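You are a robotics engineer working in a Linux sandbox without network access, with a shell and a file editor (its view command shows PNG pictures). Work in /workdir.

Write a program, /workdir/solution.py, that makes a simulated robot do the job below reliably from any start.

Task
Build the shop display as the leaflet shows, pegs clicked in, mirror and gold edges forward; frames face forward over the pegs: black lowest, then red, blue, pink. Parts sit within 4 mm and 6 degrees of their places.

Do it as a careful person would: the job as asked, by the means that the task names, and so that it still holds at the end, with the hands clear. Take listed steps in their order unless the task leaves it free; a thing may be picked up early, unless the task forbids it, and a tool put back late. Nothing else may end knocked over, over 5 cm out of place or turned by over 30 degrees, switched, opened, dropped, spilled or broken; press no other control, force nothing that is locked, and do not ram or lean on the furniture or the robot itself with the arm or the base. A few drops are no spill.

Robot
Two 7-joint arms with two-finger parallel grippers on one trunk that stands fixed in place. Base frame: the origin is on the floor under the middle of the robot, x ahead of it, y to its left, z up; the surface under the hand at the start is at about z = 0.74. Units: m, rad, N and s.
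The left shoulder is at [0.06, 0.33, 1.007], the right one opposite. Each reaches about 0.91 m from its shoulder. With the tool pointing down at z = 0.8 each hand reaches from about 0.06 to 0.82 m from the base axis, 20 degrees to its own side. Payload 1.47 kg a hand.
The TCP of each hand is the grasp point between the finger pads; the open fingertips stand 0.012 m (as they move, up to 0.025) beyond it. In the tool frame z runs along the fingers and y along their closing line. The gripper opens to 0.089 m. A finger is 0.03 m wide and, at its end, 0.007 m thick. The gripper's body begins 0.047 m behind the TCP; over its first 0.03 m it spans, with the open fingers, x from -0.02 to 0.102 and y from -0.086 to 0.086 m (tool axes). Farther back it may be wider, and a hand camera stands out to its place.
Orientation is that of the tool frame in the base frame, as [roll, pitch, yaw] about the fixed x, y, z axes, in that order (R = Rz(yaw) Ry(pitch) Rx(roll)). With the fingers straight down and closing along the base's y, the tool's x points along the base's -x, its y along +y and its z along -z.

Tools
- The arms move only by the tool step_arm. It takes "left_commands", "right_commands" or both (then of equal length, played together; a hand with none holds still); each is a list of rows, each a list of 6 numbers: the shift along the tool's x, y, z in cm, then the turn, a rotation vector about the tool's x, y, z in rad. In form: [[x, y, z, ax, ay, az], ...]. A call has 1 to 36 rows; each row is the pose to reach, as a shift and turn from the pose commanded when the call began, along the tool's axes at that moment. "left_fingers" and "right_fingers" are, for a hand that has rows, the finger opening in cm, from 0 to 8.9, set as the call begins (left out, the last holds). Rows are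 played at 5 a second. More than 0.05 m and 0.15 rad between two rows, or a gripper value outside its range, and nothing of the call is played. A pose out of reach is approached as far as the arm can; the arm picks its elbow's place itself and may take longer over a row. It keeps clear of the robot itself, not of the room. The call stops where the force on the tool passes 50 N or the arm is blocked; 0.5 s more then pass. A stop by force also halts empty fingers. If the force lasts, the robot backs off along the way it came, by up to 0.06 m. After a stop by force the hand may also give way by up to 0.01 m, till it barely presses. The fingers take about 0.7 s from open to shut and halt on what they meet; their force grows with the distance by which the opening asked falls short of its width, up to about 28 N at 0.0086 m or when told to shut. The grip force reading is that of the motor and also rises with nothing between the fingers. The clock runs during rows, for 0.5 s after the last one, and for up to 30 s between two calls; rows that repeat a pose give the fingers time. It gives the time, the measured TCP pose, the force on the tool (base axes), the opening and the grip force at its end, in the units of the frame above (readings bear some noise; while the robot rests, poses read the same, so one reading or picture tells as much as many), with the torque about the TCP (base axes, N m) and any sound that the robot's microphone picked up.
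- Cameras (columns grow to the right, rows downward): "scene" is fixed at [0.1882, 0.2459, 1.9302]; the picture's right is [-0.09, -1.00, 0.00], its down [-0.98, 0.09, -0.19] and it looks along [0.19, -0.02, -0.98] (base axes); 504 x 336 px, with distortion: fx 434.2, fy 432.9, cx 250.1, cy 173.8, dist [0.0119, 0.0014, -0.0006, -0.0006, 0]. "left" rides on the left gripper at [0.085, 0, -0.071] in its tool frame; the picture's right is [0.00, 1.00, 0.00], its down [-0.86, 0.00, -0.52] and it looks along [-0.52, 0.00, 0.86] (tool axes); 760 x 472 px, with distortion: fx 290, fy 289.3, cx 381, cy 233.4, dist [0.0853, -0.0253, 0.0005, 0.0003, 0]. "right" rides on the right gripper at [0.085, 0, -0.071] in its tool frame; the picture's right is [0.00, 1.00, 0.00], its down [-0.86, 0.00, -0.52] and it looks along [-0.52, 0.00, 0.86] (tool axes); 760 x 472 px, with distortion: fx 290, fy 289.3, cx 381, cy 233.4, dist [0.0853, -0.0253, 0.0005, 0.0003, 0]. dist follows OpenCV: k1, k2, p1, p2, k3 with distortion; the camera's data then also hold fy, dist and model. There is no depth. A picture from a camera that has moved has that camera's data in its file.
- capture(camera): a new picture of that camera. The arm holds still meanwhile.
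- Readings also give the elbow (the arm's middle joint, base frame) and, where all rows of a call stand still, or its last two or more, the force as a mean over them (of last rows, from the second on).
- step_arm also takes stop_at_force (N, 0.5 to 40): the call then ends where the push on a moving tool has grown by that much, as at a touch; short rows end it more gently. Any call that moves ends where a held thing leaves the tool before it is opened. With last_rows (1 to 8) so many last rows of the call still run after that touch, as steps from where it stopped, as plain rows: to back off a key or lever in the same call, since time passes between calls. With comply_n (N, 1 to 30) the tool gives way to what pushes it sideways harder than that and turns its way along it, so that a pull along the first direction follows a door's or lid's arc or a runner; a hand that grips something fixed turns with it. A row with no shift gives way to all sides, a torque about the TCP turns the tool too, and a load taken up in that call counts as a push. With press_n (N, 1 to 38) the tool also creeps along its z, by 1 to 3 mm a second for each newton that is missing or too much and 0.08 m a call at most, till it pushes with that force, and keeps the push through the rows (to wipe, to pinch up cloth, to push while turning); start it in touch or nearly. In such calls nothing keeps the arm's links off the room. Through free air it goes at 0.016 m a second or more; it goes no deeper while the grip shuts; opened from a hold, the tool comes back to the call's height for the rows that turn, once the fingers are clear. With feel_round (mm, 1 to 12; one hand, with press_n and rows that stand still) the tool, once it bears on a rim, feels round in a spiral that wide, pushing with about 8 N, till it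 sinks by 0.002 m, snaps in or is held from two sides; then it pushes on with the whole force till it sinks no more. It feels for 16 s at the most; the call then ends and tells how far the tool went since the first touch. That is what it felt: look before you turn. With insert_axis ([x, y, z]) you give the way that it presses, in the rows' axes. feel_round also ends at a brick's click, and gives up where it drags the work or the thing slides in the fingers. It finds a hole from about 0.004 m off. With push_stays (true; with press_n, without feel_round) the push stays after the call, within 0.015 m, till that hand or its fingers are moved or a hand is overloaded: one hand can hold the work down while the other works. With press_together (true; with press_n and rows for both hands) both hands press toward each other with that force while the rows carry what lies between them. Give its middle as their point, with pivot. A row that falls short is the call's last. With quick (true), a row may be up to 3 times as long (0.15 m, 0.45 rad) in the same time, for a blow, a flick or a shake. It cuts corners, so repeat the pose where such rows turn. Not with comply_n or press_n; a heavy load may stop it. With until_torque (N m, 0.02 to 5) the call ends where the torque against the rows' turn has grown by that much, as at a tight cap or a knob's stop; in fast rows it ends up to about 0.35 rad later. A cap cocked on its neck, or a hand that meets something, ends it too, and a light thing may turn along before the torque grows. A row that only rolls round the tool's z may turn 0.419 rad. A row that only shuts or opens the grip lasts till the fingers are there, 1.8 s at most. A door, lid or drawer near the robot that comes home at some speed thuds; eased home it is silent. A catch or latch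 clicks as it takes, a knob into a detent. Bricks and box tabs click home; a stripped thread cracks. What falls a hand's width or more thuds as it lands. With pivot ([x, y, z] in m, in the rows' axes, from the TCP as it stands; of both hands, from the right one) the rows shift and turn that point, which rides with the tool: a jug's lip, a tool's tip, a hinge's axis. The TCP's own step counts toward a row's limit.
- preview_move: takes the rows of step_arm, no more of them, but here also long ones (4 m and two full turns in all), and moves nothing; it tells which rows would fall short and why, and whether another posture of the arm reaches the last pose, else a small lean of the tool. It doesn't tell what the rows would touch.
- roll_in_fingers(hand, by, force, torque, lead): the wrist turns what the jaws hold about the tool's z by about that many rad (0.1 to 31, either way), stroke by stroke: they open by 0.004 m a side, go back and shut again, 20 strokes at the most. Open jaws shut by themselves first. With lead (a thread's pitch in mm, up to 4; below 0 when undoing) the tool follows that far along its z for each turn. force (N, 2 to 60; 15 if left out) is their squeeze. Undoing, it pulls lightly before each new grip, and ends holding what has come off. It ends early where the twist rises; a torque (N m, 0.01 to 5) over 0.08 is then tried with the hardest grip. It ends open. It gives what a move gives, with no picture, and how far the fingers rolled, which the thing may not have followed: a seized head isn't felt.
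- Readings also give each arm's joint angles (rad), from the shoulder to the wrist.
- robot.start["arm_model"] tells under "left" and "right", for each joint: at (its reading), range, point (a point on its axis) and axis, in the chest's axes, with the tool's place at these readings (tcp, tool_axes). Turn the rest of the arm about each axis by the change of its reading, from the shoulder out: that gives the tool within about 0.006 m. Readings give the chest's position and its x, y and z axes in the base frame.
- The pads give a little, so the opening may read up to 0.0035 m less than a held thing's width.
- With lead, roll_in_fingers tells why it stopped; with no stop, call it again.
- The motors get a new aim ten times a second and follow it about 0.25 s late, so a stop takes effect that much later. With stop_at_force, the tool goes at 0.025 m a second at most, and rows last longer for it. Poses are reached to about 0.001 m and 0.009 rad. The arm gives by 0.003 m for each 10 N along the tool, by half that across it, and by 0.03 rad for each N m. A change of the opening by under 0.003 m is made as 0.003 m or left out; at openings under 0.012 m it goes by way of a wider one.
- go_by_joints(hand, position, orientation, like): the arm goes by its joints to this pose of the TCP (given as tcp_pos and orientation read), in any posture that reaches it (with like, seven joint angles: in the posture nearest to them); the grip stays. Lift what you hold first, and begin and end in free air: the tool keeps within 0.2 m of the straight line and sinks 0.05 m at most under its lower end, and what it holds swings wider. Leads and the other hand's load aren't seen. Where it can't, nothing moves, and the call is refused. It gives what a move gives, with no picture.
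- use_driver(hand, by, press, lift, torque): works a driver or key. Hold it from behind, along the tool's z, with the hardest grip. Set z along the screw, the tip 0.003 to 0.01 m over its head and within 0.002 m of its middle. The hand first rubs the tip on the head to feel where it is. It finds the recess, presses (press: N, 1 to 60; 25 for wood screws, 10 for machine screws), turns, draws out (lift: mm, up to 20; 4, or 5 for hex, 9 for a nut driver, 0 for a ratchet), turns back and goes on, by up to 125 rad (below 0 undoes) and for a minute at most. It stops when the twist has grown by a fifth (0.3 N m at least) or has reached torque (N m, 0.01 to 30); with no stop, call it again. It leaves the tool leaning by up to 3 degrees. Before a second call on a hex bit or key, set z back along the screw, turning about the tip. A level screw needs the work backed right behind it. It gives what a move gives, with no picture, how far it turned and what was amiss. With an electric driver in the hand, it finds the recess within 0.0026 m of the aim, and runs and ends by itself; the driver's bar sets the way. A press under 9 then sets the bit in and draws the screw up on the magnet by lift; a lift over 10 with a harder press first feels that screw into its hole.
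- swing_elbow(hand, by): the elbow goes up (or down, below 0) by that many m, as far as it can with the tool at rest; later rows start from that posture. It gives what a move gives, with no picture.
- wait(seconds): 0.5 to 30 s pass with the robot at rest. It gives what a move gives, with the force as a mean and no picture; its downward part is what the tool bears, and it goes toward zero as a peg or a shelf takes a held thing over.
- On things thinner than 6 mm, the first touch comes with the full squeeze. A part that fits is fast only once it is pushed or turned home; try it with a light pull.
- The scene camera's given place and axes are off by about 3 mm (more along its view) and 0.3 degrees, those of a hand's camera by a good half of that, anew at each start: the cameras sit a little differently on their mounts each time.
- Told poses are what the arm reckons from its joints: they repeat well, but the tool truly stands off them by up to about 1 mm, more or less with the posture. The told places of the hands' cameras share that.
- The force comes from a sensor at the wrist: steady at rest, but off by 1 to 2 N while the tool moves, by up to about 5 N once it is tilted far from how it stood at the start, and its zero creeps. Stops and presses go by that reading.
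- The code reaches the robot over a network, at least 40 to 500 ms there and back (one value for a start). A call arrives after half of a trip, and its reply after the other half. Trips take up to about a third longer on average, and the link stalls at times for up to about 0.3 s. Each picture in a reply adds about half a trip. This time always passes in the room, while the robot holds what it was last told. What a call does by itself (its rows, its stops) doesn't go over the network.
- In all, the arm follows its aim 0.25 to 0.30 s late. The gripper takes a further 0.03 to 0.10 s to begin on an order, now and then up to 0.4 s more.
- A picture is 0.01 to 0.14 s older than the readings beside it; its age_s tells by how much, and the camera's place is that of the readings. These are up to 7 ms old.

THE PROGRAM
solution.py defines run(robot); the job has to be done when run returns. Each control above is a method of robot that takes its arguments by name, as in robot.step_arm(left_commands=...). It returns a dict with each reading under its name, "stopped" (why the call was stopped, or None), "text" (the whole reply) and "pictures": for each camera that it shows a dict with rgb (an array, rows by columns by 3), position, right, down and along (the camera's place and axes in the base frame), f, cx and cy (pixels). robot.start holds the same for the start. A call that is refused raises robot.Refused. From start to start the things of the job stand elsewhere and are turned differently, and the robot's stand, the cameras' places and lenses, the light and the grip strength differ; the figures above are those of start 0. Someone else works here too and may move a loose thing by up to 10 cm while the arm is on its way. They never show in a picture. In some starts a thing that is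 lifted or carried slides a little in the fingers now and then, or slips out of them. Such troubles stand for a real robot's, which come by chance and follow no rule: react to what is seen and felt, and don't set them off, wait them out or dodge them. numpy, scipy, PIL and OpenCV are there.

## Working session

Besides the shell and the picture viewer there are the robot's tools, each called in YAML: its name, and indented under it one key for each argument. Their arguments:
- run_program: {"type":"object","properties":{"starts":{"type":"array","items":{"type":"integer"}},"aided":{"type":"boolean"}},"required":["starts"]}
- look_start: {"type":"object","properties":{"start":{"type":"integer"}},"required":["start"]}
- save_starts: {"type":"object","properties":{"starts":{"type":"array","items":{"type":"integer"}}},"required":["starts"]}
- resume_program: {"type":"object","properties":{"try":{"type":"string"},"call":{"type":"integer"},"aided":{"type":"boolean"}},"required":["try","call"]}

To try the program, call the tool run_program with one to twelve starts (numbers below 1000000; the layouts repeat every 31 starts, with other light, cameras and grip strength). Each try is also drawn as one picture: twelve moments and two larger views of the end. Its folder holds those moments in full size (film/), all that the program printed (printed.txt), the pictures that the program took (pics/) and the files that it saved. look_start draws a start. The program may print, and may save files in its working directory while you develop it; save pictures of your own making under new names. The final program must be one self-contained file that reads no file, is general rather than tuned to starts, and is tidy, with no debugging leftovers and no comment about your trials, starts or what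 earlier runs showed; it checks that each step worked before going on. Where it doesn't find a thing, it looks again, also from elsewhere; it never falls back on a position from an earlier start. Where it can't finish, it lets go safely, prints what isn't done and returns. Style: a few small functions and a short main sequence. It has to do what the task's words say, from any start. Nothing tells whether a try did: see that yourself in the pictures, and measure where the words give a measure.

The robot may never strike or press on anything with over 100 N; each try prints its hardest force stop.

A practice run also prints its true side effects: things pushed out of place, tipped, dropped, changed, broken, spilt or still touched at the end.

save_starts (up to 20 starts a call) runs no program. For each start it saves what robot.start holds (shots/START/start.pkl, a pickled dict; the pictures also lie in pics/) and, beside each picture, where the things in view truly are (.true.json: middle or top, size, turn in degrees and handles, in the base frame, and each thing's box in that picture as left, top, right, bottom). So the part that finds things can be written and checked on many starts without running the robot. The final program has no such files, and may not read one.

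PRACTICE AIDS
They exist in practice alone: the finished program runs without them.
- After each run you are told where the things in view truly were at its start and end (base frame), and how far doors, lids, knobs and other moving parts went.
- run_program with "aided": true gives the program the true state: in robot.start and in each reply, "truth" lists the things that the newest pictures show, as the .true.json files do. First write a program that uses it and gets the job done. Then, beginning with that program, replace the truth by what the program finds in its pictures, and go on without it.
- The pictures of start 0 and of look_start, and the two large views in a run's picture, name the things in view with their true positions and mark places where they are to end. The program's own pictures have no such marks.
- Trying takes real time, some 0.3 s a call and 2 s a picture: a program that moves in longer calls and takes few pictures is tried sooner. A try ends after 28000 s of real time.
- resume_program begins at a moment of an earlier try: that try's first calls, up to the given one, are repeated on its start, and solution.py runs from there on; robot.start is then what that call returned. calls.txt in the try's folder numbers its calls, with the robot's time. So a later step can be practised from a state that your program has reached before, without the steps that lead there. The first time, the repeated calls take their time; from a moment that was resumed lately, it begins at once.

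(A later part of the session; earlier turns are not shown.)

```bash
cd /workdir && cat src/d_parts.py src/e_bench.py
```

```text
# ---------------------------------------------------------------- how each part is held and where it goes

GRASP = np.dtype([('tool', float, (4, 4)), ('entry', float, (4, 4)), ('at', float, 3), ('width', float), ('opening', float),
                  ('cost', float), ('taking', BOX, 15), ('leaving', BOX, 15)])
RELEASE = 7 * MM


def swept_hand(width, opening):
    """The room that the gripper needs to go from one opening to the other."""
    hand = joined([gripper(opening), gripper(width)[:2]])
    hand['half'][6:-2] += 2 * MM
    return hand


def pinches(at, across, down, width, depth, cost=0, tilts=(0, 22, -22, 45, -45, 62, -62), lean=(0, 0, 0), spare=12):
    """Grasps about a point of a part (mm, degrees): the pads close across it and reach so deep beyond it.

    Each tilt turns the tool about its closing line. With a lean, the fingers come round the part askew, and
    the part turns to them as they close.
    """
    at, width, depth, opening = np.multiply(at, MM), width * MM, depth * MM, min(width + spare, 88) * MM
    grasps = []
    for tilt, side in itertools.product(np.radians(tilts), (1, -1)):
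        sin, cos, back = abs(math.sin(tilt)) + 1e-9, math.cos(tilt), np.cross(across, down) * (1 if tilt >= 0 else -1)
        along, edge = cos * down - sin * back, cos * back + sin * down
        corner = at + depth * down + back * (min(depth * cos / sin, 0.03 * cos) - min(depth * sin / cos, 0.03 * sin)) / 2
        tool = pose_of(np.cross(side * across, along), side * across, along, corner - 0.015 * edge - tip_of(width) * along)
        entry = turn_about(at, np.radians(lean)) @ tool
        grasps.append((tool, entry, at, width, opening, cost + tilt ** 2 + length(np.radians(lean)) * 5,
                       moved(swept_hand(width, opening), entry), moved(swept_hand(width, width + RELEASE), tool)))
    return np.array(grasps, GRASP)


def panel_grasps():
    faces = [pinches(at, X, -Z, 5, depth, cost) for at, depth, cost in (
        ((0, 20, 78), 22, 0), ((0, 20, 80), 12, 0.5), ((0, 64, 100), 20, 1), ((0, -14, 54), 14, 1.5))]
    edges = [pinches(at, across, way * X, width, 1.3, cost, (0, 25, -25, 45, -45)) for way in (1, -1)
             for at, across, width, cost in (((0, -36, 33.5), Z, 67, 1), ((0, 100, 140), Y, 22, 4), ((0, -86, 19.5), Z, 39, 5))]
    return faces + edges


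def shelf_grasps():
    deep = [pinches((x, 0, 2.5), Y, way * Z, 48, 9, abs(x) / 50, spare=14) for way in (1, -1) for x in (0, 28, -28, 68, -68)]
    flat = [pinches((x, 0, 2.5), Y, way * Z, 48, 1.3, 2 + abs(x) / 50, (0, 25, -25, 45, -45)) for way in (1, -1) for x in (0, 45, -45)]
    leaning = [pinches((0, 0, 2.5), Y, way * Z, 48, 6, 0.5, (0, 22, -22), (lean, 0, 0), 16) for way in (1, -1) for lean in (10, -10)]
    faces = [pinches((x, -14 * way, 2.5), Z, way * Y, 5, 10, 3, (0, 45, -45)) for way in (1, -1) for x in (0, 55, -55)]
    return deep + flat + leaning + faces


def peg_grasps():
    upright = [pinches((0, 0, 15), across, -Z, 13, depth, cost, (0,)) for across in (X, Y) for depth, cost in ((7.5, 0), (5.5, 1))]
    by_stem = [pinches((0, 0, -6.4), X, -Y, 13, 5.2, 0, (0,))]
    lying = [pinches((0, 0, 11), across, -Y, width, 5.2, cost, (0, 25, -25, 45, -45, 60, -60), (0, lean, 0), 16)
             for across, width, cost in ((X, 13, 0), (Z, 21, 1)) for lean in (0, 22, -22)]
    return upright + by_stem + lying


def mirror_grasps():
    faces = [pinches((x, 0, 88), Y, -Z, 4, 14, abs(x) / 60) for x in (0, 40, -40)]
    ends = [pinches((72 * way, 0, 70), Y, -way * X, 4, 12, 2, (0, 22, -22, 40, -40)) for way in (1, -1)]
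    return faces + ends + [pinches((0, 0, 116.5), X, way * Y, 60, 0.8, 2, (0,)) for way in (1, -1)]


def sign_grasps(long, thick, high):
    faces = [pinches((x * long, 0, high - below), Y, -Z, thick, depth, abs(x) + cost)
             for x in (0, 0.3, -0.3) for below, depth, cost in ((10, high - 24, 0), (4, 3, 1.5))]
    leaning = [pinches((x * long, 0, high - 12), Y, -Z, thick, 8, abs(x), (0, 30, -30), (lean, 0, 0), 14 + 0.35 * abs(lean))
               for x in (0, 0.3, -0.3) for lean in (25, -25, 45, -45) if thick > 10]
    edges = [pinches((x * long, 0, high / 2), Z, way * Y, high, thick / 2 - 1.2, 1 + abs(x), (0, 25, -25, 45, -45))
             for x in (0, 0.3, -0.3) for way in (1, -1)]
    return faces + leaning + edges + [pinches((0.3 * way * long, 0, 8), Y, Z, thick, 6, 2, (0, 45, -45)) for way in (1, -1)]


def frame_grasps():
    top = [pinches((x, y, 30), Y, -Z, width, depth, cost, spare=10)
           for x, y, width, depth, cost in ((32, 5.5, 19, 16, 0.3), (0, 7, 24, 8, 1), (-36, 9.5, 28, 14, 1))]
    end = [pinches((x, 4, 24), Y, -Z, width, 10, cost, tilts, spare=11)
           for x, width, cost, tilts in ((54, 15.5, -1, (-35, -50, -65)), (64, 13.5, -0.5, (-62, -68, -75)))]
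    leaning = [pinches((x, y, 28), Y, -Z, width, 8, 1, (0, 30, -30), (lean, 0, 0), 12 + 0.35 * abs(lean))
               for x, y, width in ((36, 5, 18), (-36, 9.5, 28)) for lean in (25, -25, 45, -45)]
    fallen = [pinches((x, y, 23.3), Z, way * Y, 45.7, depth, 2, (0, 25, -25))
              for x in (34.4, -34.4) for way, y, depth in ((-1, -3, 0.6), (1, -2.5, 5))]
    return top + end + leaning + fallen


@dataclass(eq=False)
class Kind:
    """A sort of thing: its shape, how it can lie, how it is held, and how it goes into its seat."""
    name: str
    shape: Shape
    lies: tuple = ((0, 0, 0),)  # The turns (degrees) in which it rests on the bench; it is put aside in the first.
    twins: tuple = ((0, 0, 0),)  # The turns that leave it as it is.
    grasps: list = ()
    depth: float = 0  # How far it sinks into or over what takes it (mm).
    sidestep: float = 0  # How far in front of its seat it comes down (mm).
    push: float = 12  # The force to feel it home with; none for what is only set down.
    wobble: float = 0.008  # How much it may stand askew between the pads.

    def __post_init__(self):
        turns = pose(turn=np.radians(self.lies))
        self.resting = pose(np.outer(TABLE - place(turns, self.shape.corners)[..., 2].min(1), Z)) @ turns
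        self.twins = np.array([turn_about(self.shape.centre, turn) for turn in np.radians(self.twins)])
        self.face = np.eye(3)[np.ptp(self.shape.corners, axis=0).argmin()]
        self.hull = box('grey', *np.c_[self.shape.corners.min(0), self.shape.corners.max(0)] / MM)
        grasps = np.concatenate([np.zeros(0, GRASP), *self.grasps])
        self.grasps = grasps[clearance(grasps['taking'][:, :-2], self.shape.boxes) > 2 * MM] if len(grasps) else grasps


FLAT, TWO_SIDED = ((90, 0, 0), (-90, 0, 0)), ((0, 0, 0), (0, 0, 180))
KINDS = {kind.name: kind for kind in (
    Kind('plinth', PLINTH),
    Kind('side panel', PANEL, ((0, 90, 0), (0, -90, 0)), grasps=panel_grasps(), depth=12),
    Kind('shelf', SHELF, grasps=shelf_grasps(), depth=5, sidestep=4),
    Kind('peg', PEG, FLAT[:1], [(0, 0, turn) for turn in range(0, 360, 30)], peg_grasps(), depth=5, push=5),
    Kind('mirror', MIRROR, FLAT, grasps=mirror_grasps(), depth=34),
    Kind('header', HEADER, ((0, 0, 0), *FLAT), TWO_SIDED, sign_grasps(150, 12, 40), depth=12, push=8),
    Kind('name plate', PLATE, FLAT, TWO_SIDED, sign_grasps(100, 4, 34), depth=10, push=8),
    *(Kind(f'{paint} frame', shape, ((0, 0, 0), (90, 0, 0), (-75, 0, 0)), grasps=frame_grasps(), depth=16, push=0, wobble=0.08)
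      for paint, shape in FRAMES.items()))}


@dataclass(eq=False)
class Thing:
    kind: Kind
    pose: np.ndarray
    lost: bool = False
    fallen: bool = False
    missing: bool = False

    def __post_init__(self):
        self.origin, self.shunned = self.pose, np.zeros((2, len(self.kind.grasps)))

    def boxes(self):
        return moved(self.kind.shape.boxes, self.pose)

    def centre(self):
        return place(self.pose, self.kind.shape.centre)


@dataclass(eq=False)
class Seat:
    """A place in the display, in the plinth's frame, with the seats that bear it and the thing that is in it."""
    kind: Kind
    at: np.ndarray
    on: list
    thing: Thing = None
    clicked: bool = True

    def __post_init__(self):
        self.shunned = np.zeros((2, len(self.kind.grasps)))


def leaflet_seats():
    """The plinth's seat and then all others in the order of the leaflet."""
    def seat(name, at, *on):
        return Seat(KINDS[name], pose(np.multiply(at, MM)), list(on))

    plinth = seat('plinth', (0, 0, 0))
    panels = [seat('side panel', (x, 9, 8), plinth) for x in (78, -78)]
    shelves = [seat('shelf', (0, 50 * k - 77, 42 + 28 * k), *panels) for k in range(4)]
    pegs = [seat('peg', (0, 50 * k - 88, 42 + 28 * k), shelves[k]) for k in range(4)]
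    mirror = seat('mirror', (0, 109, 124), *panels)
    signs = [seat('header', (0, 109, 224), mirror), seat('name plate', (0, -116, 10), plinth)]
    frames = [seat(f'{paint} frame', (0, 50 * k - 86.3, 47 + 28 * k), shelves[k], pegs[k]) for k, paint in enumerate(FRAMES)]
    return [plinth, *panels, *shelves, *pegs, mirror, *signs, *frames]


# ---------------------------------------------------------------- keeping track of the bench

TOP = box('table', (-300, 1500), 1500, (0, TABLE / MM))
BASES = moved(cylinder('white', 112, (0, 1100)), pose([(0.06, 0.33, 0), (0.06, -0.33, 0)])).ravel()
SEEN = 0.3  # The share of its edges from which a thing counts as seen.
STOCK = (  # Things that are looked for together, each with its place in the group (mm).
    [(KINDS['plinth'], (0, 0, 0))],
    [(Kind('mirror rack', MIRROR_RACK), (0, 0, 0)), (KINDS['mirror'], (0, 0, 4)), (KINDS['name plate'], (0, -72, 6))],
    [(Kind('panel rack', PANEL_RACK), (0, 0, 0)), *((KINDS['side panel'], (x, 0, 4)) for x in (-24, 24))],
    [(Kind('rails', RAILS), (0, 0, 0)), *((KINDS['shelf'], (0, 78 * k - 117, 12)) for k in range(4))],
    [(Kind('leaflet', LEAFLET), (0, 0, 0))],
    [(Kind('carton', CARTON), (0, 0, 0))],
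    [(Kind('dish', DISH), (0, 0, 0))])
SINGLES = ['header', *(f'{paint} frame' for paint in FRAMES), *['peg'] * 4]
IN_RACK = {'header': pose((0, 0, TABLE + 6 * MM)), 'peg': pose((0, 0, TABLE + 12 * MM))}


@functools.cache
def shape_of(*seats):
    return Shape(*(moved(seat.kind.shape.boxes, seat.at) for seat in seats))


class Bench:
    """The arms, the things as they were last seen, and the seats of the display."""

    def __init__(self, robot):
        self.arms = [Arm(robot, side) for side in ('left', 'right')]
        self.seats, self.things, self.outline, self.site = leaflet_seats(), [], None, None

    @property
    def plinth(self):
        return self.seats[0].thing

    def other(self, arm):
        return self.arms[arm is self.arms[0]]

    def built(self):
        return [seat for seat in self.seats if seat.thing]

    def parts(self):
        return [thing for thing in self.things if len(thing.kind.grasps)]

    def loose(self, kind=None):
        """The parts that are not in the display yet, of one kind or of all; those in sight and near come first."""
        seated = [seat.thing for seat in self.seats]
        things = [thing for thing in self.parts() if thing not in seated and kind in (None, thing.kind)]
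        return sorted(things, key=lambda thing: (thing.lost, thing.pose[0, 3]))

    def boxes(self, *without):
        return joined(thing.boxes() for thing in self.things if thing not in without and not thing.missing)

    def obstacles(self, arm):
        return joined([TOP, BASES, self.boxes(*(each.held for each in self.arms)), self.other(arm).boxes()])

    def sighted(self, thing):
        """The shape by which a thing is seen, and the boxes of all else. The plinth is seen with what is built on it."""
        if thing is not self.plinth:
            return thing.kind.shape, self.boxes(thing)
        firm = [seat for seat in self.built() if seat.kind.push]
        return shape_of(*firm), self.boxes(*(seat.thing for seat in firm))

    def note(self, thing, where):
        thing.pose, thing.lost, thing.missing = where, False, False
        if thing is self.plinth:
            for seat in self.built():
                seat.thing.pose = where @ seat.at

    def enter(self, seat, thing):
        seat.thing, thing.pose = thing, self.plinth.pose @ seat.at

    def look(self, arm):
        other = self.other(arm)
        return arm.view(arm.picture(), arm.pose, [moved(gripper(other.width), other.pose)])

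    def move(self, arm, goal, opening=None):
        """Takes a hand to a pose in free air. Its fingers narrow on the way, but widen only there."""
        change, path = 0 if opening is None else opening - arm.width, arm.route(goal, self.obstacles(arm))
        if path is None or not arm.follow(path, opening if change < -MM else None):
            raise NoWay(f'the {arm.side} hand found no way')
        if change > MM:
            arm.set_fingers(opening)

    def park(self, arm):
        """Takes an arm out of the way, straight up first if it finds no other way, and puts its posture right."""
        if not arm.parked():
            try:
                self.move(arm, arm.rest())
            except NoWay:
                self.move(arm, raised(arm.aim, max(0.05, 1.05 - arm.aim[2, 3])))
                arm.straighten(self.obstacles(arm))
                self.move(arm, arm.rest())
        if arm.astray() > 0.5:
            arm.straighten(self.obstacles(arm))

    def travel(self, arm, goal, opening=None):
        """Moves a hand with the other one out of its way, by way of its own place of rest if need be."""
        if not self.other(arm).held:
            with contextlib.suppress(NoWay):
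                self.park(self.other(arm))
        if arm.astray() > 1:
            arm.straighten(self.obstacles(arm))
        try:
            self.move(arm, goal, opening)
        except NoWay:
            self.park(arm)
            self.move(arm, goal, opening)


def overview(bench):
    """Views of the whole bench from high above it, by each empty hand; later ones are taken from other places."""
    views, first = [], bench.outline is None
    for arm, inner, outer in zip(bench.arms[::-1], (-0.03, 0.25), (-0.28, 0.55)):
        shots = []
        for x, y, outward in () if arm.held else ((0.42, outer, 0.4), (0.66, outer, 0.65), (0.66, inner, 0.65), (0.42, inner, 0.4)):
            aside = 0 if first else RANDOM.uniform(-0.12, 0.12)
            with contextlib.suppress(NoWay):
                bench.travel(arm, pointing_down(x, y + aside, 1.1, outward), 0.089)
                shots.append((arm.picture(), arm.pose))
        if first:
            arm.calibrate([picture for picture, _ in shots])
        views += [arm.view(*shot) for shot in shots]
    return views


def levelled(shape, where, rest, level=TABLE):
    """The pose nearest to this one in which a shape rests in this way on a top at this height."""
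    up, drop = where[:3, :3] @ rest[2, :3], level - TABLE + (place(rest, shape.centre) - place(where, shape.centre))[2]
    return nudged(where, shape.centre, np.r_[drop * Z, unit(np.cross(up, Z)) * math.acos(min(1, up[2]))])


def settled(bench, thing, where):
    """The pose in which a thing lies exactly on the top below it, if it nearly does."""
    shape, rests, slack = thing.kind.shape, thing.kind.resting, 1 if thing.fallen else 3
    if shape is PEG and abs(where[2, 2]) < 0.9:
        where = where @ pose(turn=math.atan2(where[2, 0], where[2, 1]) * -Z)
    centre = place(where, shape.centre)
    level = centre[2] - cast(centre, -Z[None], joined([TOP, bench.boxes(thing, *bench.loose())]))[0][0]
    flat = levelled(shape, where, rests[np.argmax(rests[:, 2, :3] @ where[2, :3])], max(level, TABLE))
    drop = (place(flat, shape.centre) - centre)[2]
    return flat if offset(flat, where)[1] < slack * (0.05 + 1.5 * MM / shape.size) and -3.3 * MM < drop / slack < 1.7 * MM else where


def survey(bench, views):
    """Finds all things; those that don't show are marked as lost, to be looked for again."""
    bench.outline = bench_outline(views)

    def search(shape, resting, area):
        play = Play(shape.size / 20, 0.2, MM, 0.004)
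        found = find(shape, views, bench.boxes(), resting[None], play, lambda points: within(area, points) > -0.01)
        return replace(found, pose=levelled(shape, found.pose, resting))

    groups = {}
    for enough in (0.6, 0.5, SEEN, -1):
        for group in (group for group in STOCK if group[0][0].name not in groups):
            places = [pose(np.multiply(at, MM)) for _, at in group]
            shape = Shape(*(moved(kind.shape.boxes, at) for (kind, _), at in zip(group, places)))
            found = search(shape, pose(TABLE * Z), bench.outline)
            if found.share * min(1, found.matched / 40) > enough:
                things = [Thing(kind, found.pose @ at, enough < 0) for (kind, _), at in zip(group, places)]
                groups[group[0][0].name], bench.things = things[0], bench.things + things
    bench.seats[0].thing, rack = groups['plinth'], groups['mirror rack']
    for name in SINGLES:
        thing, area = Thing(KINDS[name], None), cv2.convexHull(corners(rack.boxes())[0, :, :2].astype('f4'))[:, 0]
        found = search(thing.kind.shape, thing.kind.resting[0], bench.outline)
        if name in IN_RACK and (found.share < SEEN or within(area, found.pose[:3, 3]) > 0):
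            racked = search(thing.kind.shape, IN_RACK[name], area)
            found = racked if racked.share > 0.7 * found.share else found
        thing.pose, thing.lost = settled(bench, thing, found.pose), found.share < SEEN
        bench.things.append(thing)


def track(bench, thing, views, far=0.006):
    """Measures a thing again near its last place, and tells whether it is there."""
    shape, others = bench.sighted(thing)
    starts = [settled(bench, thing, thing.pose)] if thing is bench.plinth else [thing.pose, turned_round(shape, thing.pose)]
    lift, tilt = (8 * MM, 3 * MM) if thing.fallen else (0.25 * MM, 0.3 * MM)
    roam = Play(far, 4 * MM / shape.size + far, *((3 * MM, 0.1) if thing.fallen else (0, 0)))
    found = refit(shape, views, others, starts, Play(3 * MM, 6 * MM / shape.size, lift, tilt / shape.size), roam)
    if found.share > SEEN:
        bench.note(thing, found.pose if thing is bench.plinth else settled(bench, thing, found.pose))
    return found.share > SEEN


def track_held(bench, arm, aside=None):
    """Measures how the held thing sits between the pads, where it may have slid, and gives the views.

    The other hand looks at it from aside as well if that is asked for or, unless it is declined, in doubt.
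    """
    thing, views = arm.held, [bench.look(arm)]
    shape, wobble, others, expected = thing.kind.shape, thing.kind.wobble, bench.boxes(thing), arm.pose @ arm.grip
    slack = min(2.5 * MM, shape.size / 20)
    firm, free, roam = (Play(shift, shift / max(shape.size, 0.1), wobble * 0.04, wobble, arm.pose[:3, 1])
                        for shift in (0.3 * MM, slack, 7 * MM))
    stayed, slid = (fit(shape, views, others, expected, play) for play in (firm, free))
    found = slid if slid.share > stayed.share + 0.04 else stayed
    doubt = found.share < SEEN * (0.7 if shape is PEG else 1.5) or offset(found.pose, expected, shape.centre)[0] > 1.3 * slack
    if aside or aside is None and doubt:
        with contextlib.suppress(Trouble):
            views.append(look_at(bench, place(expected, shape.corners), 0.15 + shape.size / 2, views))
            found = refit(shape, views, others, [expected], free, roam)
            bench.park(bench.other(arm))
    if found.share > SEEN:
        thing.pose, arm.grip = found.pose, inverse(arm.pose) @ found.pose
    return views


def look_at(bench, points, distance, earlier):
    """A view of these points from a side that shows them and that the earlier views were not taken from."""
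    centre, count, choices = points.mean(0), 300, []
    points = RANDOM.permutation(points)[:24]
    sizes, axes = np.linalg.svd(points - centre)[1:]
    faces = unit(1 / (sizes + MM))[:, None] * axes
    leans = np.clip(RANDOM.normal(size=(count, 3)) * (0.4, 0.4, 0), -0.75, 0.75)
    turns = pose(turn=leans) @ pose(turn=np.outer(RANDOM.uniform(0, 2 * math.pi, count), Z)) @ pointing_down(0, 0, 0)
    sights = np.outer(distance + 0.14 * RANDOM.random(count) ** 3, unit(Z - 0.15 * Y))
    for arm in (arm for arm in bench.arms if not arm.held):
        other = bench.other(arm)
        obstacles = joined([TOP, BASES, bench.boxes(), *[other.boxes()] * bool(other.held)])
        tools = pose(centre - place(turns @ arm.mount, sights[:, None])[:, 0]) @ turns
        (joints, reached), eyes = arm.chain.solve(tools), place(tools, arm.mount[:3, 3])
        reached &= clearance(arm.bodies(joints), obstacles) > 0.029
        for tool, angles, eye, cost in zip(tools[reached], joints[reached], eyes[reached], strain(joints[reached])):
            way, far = unit(eye - centre), length(eye - centre)
            hidden = np.mean(cast(eye, points - eye, obstacles)[0] < 1 - 0.025 / far)
            alike = sum(max(0, 0.9 - length(way - unit(view.camera[:3, 3] - centre))) for view in earlier)
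            cost += 0.4 * (np.abs(angles - arm.joints).max() + 3 * arm.parked()) + 3 * far / distance
            choices.append((cost + 6 * hidden + 5 * alike + 2 * abs(way[2] - 0.8) - 4 * length(faces @ way), arm, tool))
    for _, arm, tool in sorted(choices, key=lambda choice: choice[0])[:4]:
        with contextlib.suppress(NoWay):
            bench.travel(arm, tool)
            return bench.look(arm)
    raise Trouble('no place to look from')


def look_round(bench, points, distance, count=2):
    views = []
    for _ in range(count):
        views.append(look_at(bench, points, distance, views))
    return views


def tumbled(kind, highest):
    """Ways in which a dropped thing may lie: flat on the bench or a rack, or askew on other things."""
    count = 600
    askew = RANDOM.random((count, 1)) < 0.5
    poses = pose(turn=RANDOM.normal(size=(count, 3)) * 0.5 * askew) @ RANDOM.choice(np.r_[kind.resting, [np.eye(4)]], count)
    levels = np.where(RANDOM.random(count) < 0.7, TABLE + RANDOM.choice((0, 0, 0.018), count), RANDOM.uniform(TABLE, highest, count))
    return pose(np.outer(levels - place(poses, kind.shape.corners)[..., 2].min(1), Z)) @ poses


def seek(bench, thing):
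    """Looks for a lost thing round its last place, then all over the bench, and makes sure of it from nearby."""
    shape, others = bench.sighted(thing)
    last, before = np.r_[thing.centre()[:2], TABLE + 0.02], thing.pose
    for radius, fallen in ((0.16, thing.fallen), (2, thing.fallen), (0.3, True), (2, True)):
        thing.fallen = fallen and thing is not bench.plinth
        views = overview(bench) if radius > 1 else look_round(bench, last + SIGNS * (0.05, 0.05, 0), 0.2 + radius * 0.7)
        near = others[length(others['pose'][:, :2, 3] - last[:2]) < radius]
        resting = tumbled(thing.kind, corners(near)[..., 2].max(initial=TABLE)) if thing.fallen else np.array([before])
        play = Play(shape.size / 20, 0.2, *((0.01, 0.3) if thing.fallen else (MM, 0.004)))
        found = find(shape, views, others, resting, play,
                     lambda points: (length(points[:, :2] - last[:2]) < radius) & (within(bench.outline, points) > -0.02))
        if found.share > 0.6 * SEEN:
            thing.pose = found.pose
            if track(bench, thing, look_round(bench, place(found.pose, shape.corners), 0.15 + shape.size / 2)):
                return
            thing.pose = before
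    thing.missing = True
    raise Trouble(f'the {thing.kind.name} is nowhere to be seen')
```

```bash
cd /workdir && cat src/f_plans.py src/g_skills.py
```

```text
# ---------------------------------------------------------------- choosing hands and grasps

HOVER = 0.05
HANDOVER_COST, ASIDE_COST = 7, 5


@dataclass
class Hold:
    arm: Arm
    grasp: np.void


@dataclass
class Plan:
    """How a thing is picked, and either where it is put aside or how it gets to its seat."""
    cost: float = math.inf
    first: Hold = None
    spot: np.ndarray = None
    twin: np.ndarray = None
    second: Hold = None
    meeting: np.ndarray = None


def way_out(tools):
    """The steepest way up along the pads."""
    return unit(Z - tools[..., 2:3, 1] * tools[..., :3, 1] - 0.02 * tools[..., :3, 2])


def hold_costs(arms, places, grasps, taking, obstacles):
    """By arm, place and grasp: the cost of taking or leaving a part there; infinite where the hand can't."""
    tools = (places[:, None] @ grasps['entry' if taking else 'tool']).reshape(-1, 4, 4)
    hands = moved(grasps['taking' if taking else 'leaving'], places[:, None]).reshape(len(tools), -1)
    lowest = hands['pose'][..., 2, 3] - (np.abs(hands['pose'][..., 2, :3]) * hands['half']).sum(-1)
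    live, gaps, ways = np.flatnonzero(lowest.min(1) > TABLE + 0.5 * MM), np.full(len(tools), 6 * MM), way_out(tools)
    for rise in (0, 0.008, 0.018, 0.032, HOVER):
        if len(live):
            gaps[live] = np.minimum(gaps[live], clearance(moved(hands[live], pose(rise * ways[live])), obstacles, 6 * MM))
            live = live[gaps[live] > 0.5 * MM]
    costs = np.full((len(arms), len(tools)), math.inf)
    for row, arm in zip(costs, arms if len(live) else ()):
        joints, reached = arm.chain.solve(tools[live])
        above, reached_above = arm.chain.solve(pose(HOVER * ways[live]) @ tools[live], joints)
        reached &= reached_above & (clearance(arm.chain.links(joints), joined([TOP, BASES, obstacles]), MM) > 0)
        row[live[reached]] = (np.maximum(strain(joints), strain(above)) + 3 * (1 - gaps[live] / (6 * MM)) ** 2)[reached]
    return costs.reshape(len(arms), len(places), -1) + grasps['cost']


def cheapest(costs, count):
    """The indices of the lowest finite costs."""
    order = np.argsort(costs, axis=None)[:count]
    return list(zip(*np.unravel_index(order[np.isfinite(costs.ravel()[order])], costs.shape)))


class Seating:
    """For each arm and grasp: what it costs to get the held part into its seat, if need be by the other hand."""

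    def __init__(self, bench, seat, site, obstacles):
        self.grasps, twins = seat.kind.grasps, seat.kind.twins
        costs = hold_costs(bench.arms, site @ seat.at @ twins, self.grasps, False, obstacles) + seat.shunned[:, None]
        self.twins, self.direct = twins[costs.argmin(1)], costs.min(1)
        self.costs, self.takers = self.direct.copy(), np.full(self.direct.shape, -1)
        square = np.abs(self.grasps['entry'] - self.grasps['tool']).max((1, 2)) < 1e-6
        for hand, taker in cheapest(np.where(square, self.direct, math.inf), 24):
            gaps = clearance(self.grasps['leaving'], self.grasps['taking'][taker], 6 * MM)
            apart = self.grasps['tool'][:, :3, 2] @ self.grasps['tool'][taker, :3, 2] < 0.4
            costs = HANDOVER_COST + self.direct[hand, taker] + self.grasps['cost'] + 3 * (1 - gaps / (6 * MM)) ** 2
            better = apart & (gaps > 0.9 * MM) & (costs < self.costs[1 - hand])
            self.costs[1 - hand, better], self.takers[1 - hand, better] = costs[better], taker


def meeting_place(bench, thing, first, second):
    """A low pose of the part, over a clear piece of the bench, in which both hands can hold it; or None."""
    count, holds = 400, (first, second)
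    backs = [-hold.grasp['tool'][:3, 2] for hold in holds]
    across = unit(backs[0] - backs[1]) * first.arm.sign
    up = unit(np.cross(np.cross(across, backs[0] + backs[1] + 0.01 * first.grasp['tool'][:3, 0]), across))
    upright = inverse(pose_of(np.cross(across, up), across, up, thing.kind.shape.centre))
    places = pose(RANDOM.uniform((0.33, -0.25, 0.79), (0.62, 0.25, 1.08), (count, 3)), RANDOM.normal(size=(count, 3)) * 0.35) @ upright
    obstacles, centres = joined([TOP, bench.boxes(thing), BASES]), place(places, thing.kind.shape.centre)
    below = moved(box('grey', 50, 50, (0, 100)), pose(centres * (1, 1, 0) + TABLE * Z))
    costs = 12 * centres[:, 2] - 30 * clearance(below, obstacles[1:], 0.06) + 30 * np.maximum(0, 0.15 - within(bench.outline, centres))
    costs[clearance(moved(thing.kind.shape.boxes, places), obstacles) < 0.025] = math.inf
    links = []
    for hold in holds:
        tools = places @ hold.grasp['tool']
        for back in (HOVER, 0):
            joints, reached = hold.arm.chain.solve(tools @ pose(-back * Z))
            bodies = np.hstack([moved(hold.grasp['taking'], pose(-back * tools[:, :3, 2]) @ places), hold.arm.chain.links(joints)])
            costs += np.where(reached & (clearance(bodies, obstacles) > 0.025), strain(joints, 1) / 2, math.inf)
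        links.append(hold.arm.chain.links(joints, 0))
    return next((places[k] for k, in cheapest(costs, 30) if clearance(links[0][[k]], links[1][k])[0] > 0.02), None)


def plan_seating(bench, thing, picks, seating):
    for hand, grasp in cheapest(picks + seating.costs, 4):
        first, taker = Hold(bench.arms[hand], seating.grasps[grasp]), seating.takers[hand, grasp]
        plan = Plan((picks + seating.costs)[hand, grasp], first, twin=seating.twins[hand, grasp])
        if taker >= 0:
            plan.second, plan.twin = Hold(bench.arms[1 - hand], seating.grasps[taker]), seating.twins[1 - hand, taker]
            plan.meeting = meeting_place(bench, thing, first, plan.second)
        if taker < 0 or plan.meeting is not None:
            return plan
    return Plan()


def free_spots(bench, thing, resting, obstacles, count):
    """Poses like the resting one on clear pieces of the bench, away from its edge."""
    hull, tries = thing.kind.hull, 25 * count
    at = RANDOM.uniform(np.r_[bench.outline.min(0), 0], (0.78, bench.outline[:, 1].max(), 0), (tries, 3))
    spots = pose(at, np.outer(RANDOM.uniform(0, 2 * math.pi, tries), Z)) @ pose(-resting[:3, 3] * (1, 1, 0)) @ resting
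    spots = spots[within(bench.outline, place(spots, corners(hull)[0])).min(1) > 0.035]
    return spots[clearance(moved(hull, spots), obstacles) > 0.025][:count]


def plan_aside(bench, thing, picks, seating, later):
    """Puts a thing where it can be taken to its seat from, with the later obstacles round it."""
    now, grasps = bench.boxes(thing), thing.kind.grasps
    firsts = np.unique([grasp for row in picks for grasp, in cheapest(row, 8)])
    spots = free_spots(bench, thing, thing.kind.resting[0], joined([now, later]), 160)
    if not len(firsts) or not len(spots):
        return Plan()
    puts = hold_costs(bench.arms, spots, grasps[firsts], False, now) + picks[:, None, firsts]
    keep = [k for k, in cheapest(puts.min((0, 2)) + 3 * RANDOM.random(len(spots)), 70)]
    from_above = grasps['entry'][:, :3, 2] @ spots[0, 2, :3] < -0.2
    seconds = np.unique([grasp for row in seating.costs for grasp, in cheapest(np.where(from_above, row, math.inf), 14)])
    if not keep or not len(seconds):
        return Plan()
    onward = (hold_costs(bench.arms, spots[keep], grasps[seconds], True, later) + seating.costs[:, None, seconds]).min((0, 2))
    edge = 20 * np.maximum(0, 0.12 - within(bench.outline, spots[keep, :3, 3]))
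    costs = ASIDE_COST + puts[:, keep] + (onward + edge + length((spots[keep] - thing.pose)[:, :2, 3]))[:, None]
    for hand, spot, grasp in cheapest(costs, 1):
        return Plan(costs[hand, spot, grasp], Hold(bench.arms[hand], grasps[firsts[grasp]]), spots[keep[spot]])
    return Plan()


def pick_costs(bench, thing, obstacles):
    return hold_costs(bench.arms, thing.pose[None], thing.kind.grasps, True, obstacles)[:, 0] + thing.shunned


def best_plan(bench, thing, seating):
    obstacles = bench.boxes(thing)
    picks = pick_costs(bench, thing, obstacles)
    plan = plan_seating(bench, thing, picks, seating)
    if plan.cost > picks.min() + ASIDE_COST + seating.costs.min() + 2:
        plan = min(plan, plan_aside(bench, thing, picks, seating, obstacles), key=lambda each: each.cost)
    return plan


def display_before(bench, seat, site):
    """The boxes of all that will stand in the display when this seat's turn comes."""
    return joined(moved(each.kind.shape.boxes, site @ each.at) for each in bench.seats[:bench.seats.index(seat)])


def reach_costs(bench, sites):
    """For each pose of the plinth: how much harder than need be the seats above the side panels are to reach."""
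    costs, fixtures = np.zeros(len(sites)), bench.boxes(bench.plinth, *bench.parts())
    for seat in bench.seats[:2:-1]:
        grasps, live = seat.kind.grasps, np.isfinite(costs)
        grasps = grasps[clearance(moved(grasps['leaving'], seat.at), display_before(bench, seat, np.eye(4)), MM) > 0.5 * MM]
        grasps = grasps[np.argsort(grasps['cost'])[:60]]
        if live.any():
            costs[live] += hold_costs(bench.arms, sites[live] @ seat.at, grasps, False, fixtures).min((0, 2)) - grasps['cost'][0]
    return costs


def swept_plinth(bench, site):
    """The room that the plinth needs on its way to a site."""
    return moved(bench.plinth.kind.hull, straight(bench.plinth.pose, site, 0.025)).ravel()


def choose_site(bench):
    """Where to build: None for where the plinth stands, or a nearer place if some seats are hard to reach from there."""
    here, count = settled(bench, bench.plinth, bench.plinth.pose), 2000
    stay = reach_costs(bench, here[None])[0]
    if stay < 5:
        return None
    steps = RANDOM.uniform((-0.22, -0.08, 0, 0, 0, -0.35), (0, 0.08, 0, 0, 0, 0.35), (count, 6)) * RANDOM.random((count, 1)) ** 0.5
    if bench.site is not None:
        steps[0] = np.r_[(bench.site - here)[:3, 3], turn_of(bench.site @ inverse(here))]
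    ways = nudged(here, np.zeros(3), steps[:, None] * np.linspace(0.2, 1, 5)[:, None])
    sweeps, hull = moved(bench.plinth.kind.hull, ways)[..., 0], corners(bench.plinth.kind.hull)[0]
    free = clearance(sweeps, bench.boxes(bench.plinth, *bench.parts())) > 6 * MM
    free &= within(bench.outline, place(ways[:, -1], hull)).min(1) > 0.02
    order = np.argsort((steps[:, 0] + 0.08 * RANDOM.random(count)) - (np.arange(count) == 0))
    picked = order[free[order]][:400:5]
    if not len(picked):
        return None
    crowd = sum(clearance(sweeps[picked], thing.boxes()) < 0.012 for thing in bench.loose() if not thing.lost)
    costs = reach_costs(bench, ways[picked, -1]) + 20 * length(steps[picked, :3]) + 12 * np.abs(steps[picked, 5]) + 2 * crowd
    return ways[picked[costs.argmin()], -1] if costs.min() + 3 < stay else None


# ---------------------------------------------------------------- picking, handing over and seating

def close_on(arm, thing, grasp):
    """Shuts the fingers on a thing, which the pads draw to their middle."""
    arm.set_fingers(0)
    if abs(arm.width - grasp['width']) > 2.5 * MM + thing.kind.wobble * 0.08:
        raise Trouble(f'the fingers missed the {thing.kind.name}')
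    meant = inverse(grasp['tool'])
    error = place(inverse(arm.pose) @ thing.pose, grasp['at']) - place(meant, grasp['at'])
    arm.held, arm.grip = thing, pose(error * (1, 0, 1)) @ meant


def let_go(arm, away=None):
    """Opens the fingers a little and draws the hand back."""
    arm.held = None
    arm.set_fingers(arm.width + RELEASE)
    arm.shift(HOVER * (way_out(arm.aim) if away is None else away), 0.012)


def take_hold(bench, thing, hold):
    """Brings the open fingers round a thing and shuts them, looking on the way whether it is still there."""
    arm, grasp = hold.arm, hold.grasp

    def goal(back=0):
        tool = thing.pose @ grasp['entry']
        return pose(back * way_out(tool)) @ tool

    def look_again(tolerance):
        planned, view = goal(), bench.look(arm)
        thing.lost = not track(bench, thing, [view])
        if thing.lost or np.greater(offset(goal(), planned, 0.02 * Z), (tolerance, 25 * tolerance)).any():
            raise Trouble(f'the {thing.kind.name} is not where it was')
        return view

    shun(bench, thing, hold)
    bench.travel(arm, goal(HOVER), grasp['opening'])
    view = look_again(0.014)
    for other in bench.loose():
        if other is not thing and not other.lost and clearance(moved(grasp['taking'], thing.pose)[None], other.boxes())[0] < 0.015:
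            track(bench, other, [view])
    if np.isinf(hold_costs([arm], thing.pose[None], grasp[None], True, bench.boxes(thing))):
        raise Trouble(f'there is no room round the {thing.kind.name}')
    try:
        arm.creep([goal(HOVER), goal()], 0.005, 6)
        look_again(0.006)
        if offset(arm.pose, goal())[0] > 1.5 * MM:
            arm.creep([goal()], 0.003, 6)
        if offset(arm.pose, goal())[0] > 3 * MM:
            raise Trouble(f'the fingers met something at the {thing.kind.name}')
        close_on(arm, thing, grasp)
    except Trouble:
        thing.lost = True
        arm.set_fingers(grasp['opening'])
        arm.shift(HOVER * way_out(arm.aim))
        raise


def shun(bench, owner, hold):
    """Makes a hold that is being tried at a thing or a seat, and those like it, dearer for the next time."""
    apart, angle = offset(owner.kind.grasps['entry'], hold.grasp['entry'])
    owner.shunned[bench.arms.index(hold.arm)] += 2.5 * np.exp(-apart / 0.02 - angle / 0.5)


def pick(bench, thing, hold):
    take_hold(bench, thing, hold)
    thing.fallen, thing.origin, thing.shunned = False, thing.pose, 0 * thing.shunned
    hold.arm.shift(0.04 * Z, 0.008)


def reach_in(giver, taker, grasp):
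    """Moves the taker's open fingers round the held thing. Where they come near the giver's, it goes by touching them."""
    thing, goal = giver.held, giver.held.pose @ grasp['tool']
    gap = clearance(moved(fingers(grasp['opening']), goal)[None], moved(fingers(giver.width), giver.pose))[0]
    if not taker.creep([goal @ pose(-0.03 * Z), goal @ pose(-0.006 * Z)], 0.005, 5):
        if gap < 3 * MM and taker.creep([goal @ pose((gap + 0.005) * Z)], 0.0015, 3):
            thing.pose = pose(np.clip((inverse(goal) @ taker.pose)[2, 3] - gap, -5 * MM, 5 * MM) * goal[:3, 2]) @ thing.pose
        taker.creep([thing.pose @ grasp['tool']], 0.003, 8)
    return offset(taker.pose, thing.pose @ grasp['tool'])[0] < 2.5 * MM


def take_over(bench, giver, hold):
    """Brings the other hand round the held thing, going by its own camera, and shuts it."""
    thing, taker, grasp, play = giver.held, hold.arm, hold.grasp, Play(1.5 * MM, 0.02, 1.5 * MM, 0.02)
    track_held(bench, giver, aside=False)
    bench.travel(taker, thing.pose @ grasp['tool'] @ pose(-0.035 * Z), grasp['opening'])
    giver.set_fingers(0)
    found = refit(thing.kind.shape, [bench.look(taker)], bench.boxes(thing), [thing.pose], play, replace(play, shift=4 * MM, lift=4 * MM))
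    thing.pose = found.pose if found.share > SEEN else thing.pose
    if reach_in(giver, taker, grasp):
        with contextlib.suppress(Trouble):
            close_on(taker, thing, grasp)
    if not taker.held:
        taker.set_fingers(grasp['opening'])
        taker.shift(-0.04 * taker.aim[:3, 2])
        giver.set_fingers(0)


def hand_over(bench, plan):
    giver, taker = plan.first.arm, plan.second.arm
    bench.travel(giver, plan.meeting @ inverse(giver.grip))
    for _ in range(3):
        take_over(bench, giver, plan.second)
        if taker.held:
            let_go(giver, -giver.aim[:3, 2])
            return taker.set_fingers(0)
    raise Trouble(f'the {giver.held.kind.name} could not be handed over')


def put_down(bench, arm, spot):
    thing = arm.held
    bench.travel(arm, raised(spot, 0.035) @ inverse(arm.grip))
    track_held(bench, arm)
    goal = spot @ inverse(arm.grip)
    arm.creep([raised(goal, 0.03), raised(goal, 0.008)], 0.005, 3)
    arm.creep([raised(goal, -0.5 * MM)], 0.002, 3)
    let_go(arm)
    thing.pose = settled(bench, thing, thing.pose)
    thing.lost = thing.fallen = not track(bench, thing, [bench.look(arm)])


def seat_pose(bench, seat, views):
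    """Where a seat is, going by the whole display and then by the parts that bear it."""
    bench.plinth.lost = not (track(bench, bench.plinth, views, 0.004) or track(bench, bench.plinth, views, 0.05))
    others, play = bench.boxes(*(each.thing for each in seat.on)), Play(0.4 * MM, 0.002, 0.2 * MM, 0.0005)
    found = fit(shape_of(*seat.on), views, others, bench.plinth.pose, play, pivot=seat.at[:3, 3])
    return (found.pose if found.share > SEEN else bench.plinth.pose) @ seat.at


def misfit(thing, where):
    """How far a thing is from a pose, as a share of what is let pass."""
    shape, poses = thing.kind.shape, where @ thing.kind.twins
    apart, angles = offset(thing.pose, poses, shape.centre)
    angles = math.acos(min(1, thing.pose[:3, 2] @ where[:3, 2])) / 3 if shape is PEG else angles
    proud = place(thing.pose - poses, shape.corners)[..., 2].max(1) * bool(thing.kind.push)
    return np.maximum(np.maximum(apart, 0.85 * proud) / (3.2 * MM), angles / 0.08).min()


def work_in(arm, kind, home, step):
    """Lowers a part to its home pose. If it lands on the rim, it is tried a step to each side, and then felt in."""
    def height():
        return (arm.pose - home)[2, 3]

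    def touch_down(aside):
        over = pose(aside + (min(height(), kind.depth * MM) + 2.5 * MM) * Z) @ home
        arm.creep([raised(arm.pose, max(0, (over - arm.pose)[2, 3])), over, over, pose(aside - 1.5 * MM * Z) @ home], 0.0013, 3.5)
        return height() < 0.55 * min(kind.depth, 12) * MM

    if not touch_down(np.zeros(3)) and kind.push:
        along = unit(np.cross(Z, arm.pose[:3, 1]))
        along *= step * math.copysign(1, np.cross((arm.load - arm.idle)[1], Z) @ along)
        if not any(touch_down(side * along) for side in (1, -1, 0)):
            arm.feel_round(kind.push)
    if kind.push and height() < 0.55 * min(kind.depth, 12) * MM:
        arm.bear(16 if kind.shape is PEG else 0.7 * kind.push)
        arm.bear(1)


def insert(bench, arm, seat, twin):
    """Brings the held part into its seat, looking again at each stage, and lets go once it is seen to be in."""
    thing, kind, where, clicks = arm.held, seat.kind, bench.plinth.pose @ seat.at, arm.clicks

    def goal(above, ahead=kind.sidestep):
        return where @ pose(np.array([0, -ahead, above]) * MM) @ twin @ inverse(arm.grip)

    def look_again(aside=None):
        nonlocal where
        where = seat_pose(bench, seat, track_held(bench, arm, aside))
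        return misfit(thing, where) < 1

    def lower(step):
        if bench.plinth.lost or offset(arm.pose, goal(kind.depth + 26))[0] > 0.014:
            return False
        if arm.creep([goal(kind.depth + 20), goal(kind.depth + 5)], 0.005, 5):
            look_again(True)
            return False
        arm.settle()
        look_again(False)
        if bench.plinth.lost or offset(arm.pose, goal(kind.depth + 5))[0] > 0.007:
            return False
        work_in(arm, kind, goal(0, 0), step)
        return kind.shape is PEG and arm.clicks > clicks or look_again(False) or look_again(True)

    for step in (1.8, 3, 1.3, 2.2, 3.8):
        bench.travel(arm, goal(kind.depth + 26))
        start = arm.aim
        look_again()
        if lower(step * MM):
            return let_go(arm)
        arm.shift((start - arm.aim)[2, 3] * Z, 0.006)
        arm.settle()
        if bench.plinth.lost:
            bench.park(arm)
            seek(bench, bench.plinth)
            where = bench.plinth.pose @ seat.at
    raise Trouble(f'the {kind.name} does not go into its place')


def click_in(arm, top):
    """Presses on the top of a peg with the shut fingertips, harder each time, and tells whether it has clicked."""
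    touch, clicks = pose(top + tip_of(0) * Z - arm.aim[:3, 3]) @ arm.aim, arm.clicks
    arm.play(arm.through([raised(touch, 0.02), raised(touch, 0.02), raised(touch, 0.008)], 0.008), 0)
    arm.settle()
    if arm.creep([raised(touch, 0.005), raised(touch, -0.004)], 0.002, 4):
        for force in (15, 25, 35, 44):
            if arm.clicks == clicks:
                arm.bear(force)
    arm.play(arm.through([raised(touch, 0.04)], 0.012), 0.03)
    return arm.clicks > clicks


def sits_right(bench, seat, thing, views):
    """Measures a part against its seat."""
    where, shape = seat_pose(bench, seat, views), thing.kind.shape
    play = Play(2.5 * MM, 5 * MM / shape.size, 2.5 * MM, 2.5 * MM / shape.size)
    found = refit(shape, views, bench.boxes(thing), [thing.pose], play, replace(play, shift=4 * MM, lift=4 * MM))
    if found.share > SEEN:
        thing.pose = found.pose
    return not bench.plinth.lost and found.share > SEEN and misfit(thing, where) < 1


def confirm(bench, seat, thing, views):
    """Enters a part in its seat if views of its face show it there. If not, it counts as loose again."""
    seat.thing = None
    points, distance = place(bench.plinth.pose @ seat.at, thing.kind.shape.corners), 0.15 + thing.kind.shape.size / 2
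    if all(abs(unit(view.camera[:3, 3] - thing.centre()) @ thing.pose[:3, :3] @ thing.kind.face) < 0.3 for view in views):
        views = [*views, look_at(bench, points, distance, views)]
    if sits_right(bench, seat, thing, views) or sits_right(bench, seat, thing, look_round(bench, points, distance)):
        bench.enter(seat, thing)
    else:
        thing.lost = thing.fallen = True
        raise Trouble(f'the {thing.kind.name} does not sit right')


def draw_display(bench):
    """Takes hold of a seated side panel and draws the display to its site."""
    seats, grasps, around = bench.seats[1:3], KINDS['side panel'].grasps, bench.boxes(*(seat.thing for seat in bench.built()))
    costs = np.array([pick_costs(bench, seat.thing, bench.boxes(seat.thing)) for seat in seats])
    costs += hold_costs(bench.arms, np.array([bench.site @ seat.at for seat in seats]), grasps, False, around).swapaxes(0, 1)
    for seat, hand, grasp in cheapest(costs, 1):
        arm, motion = bench.arms[hand], bench.site @ inverse(settled(bench, bench.plinth, bench.plinth.pose))
        take_hold(bench, seats[seat].thing, Hold(arm, grasps[grasp]))
        start = arm.pose
        arm.creep([motion @ arm.aim], 0.004, 16)
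        bench.note(bench.plinth, arm.pose @ inverse(start) @ bench.plinth.pose)
        let_go(arm)
        bench.plinth.lost = not track(bench, bench.plinth, [bench.look(arm)], 0.02)
```

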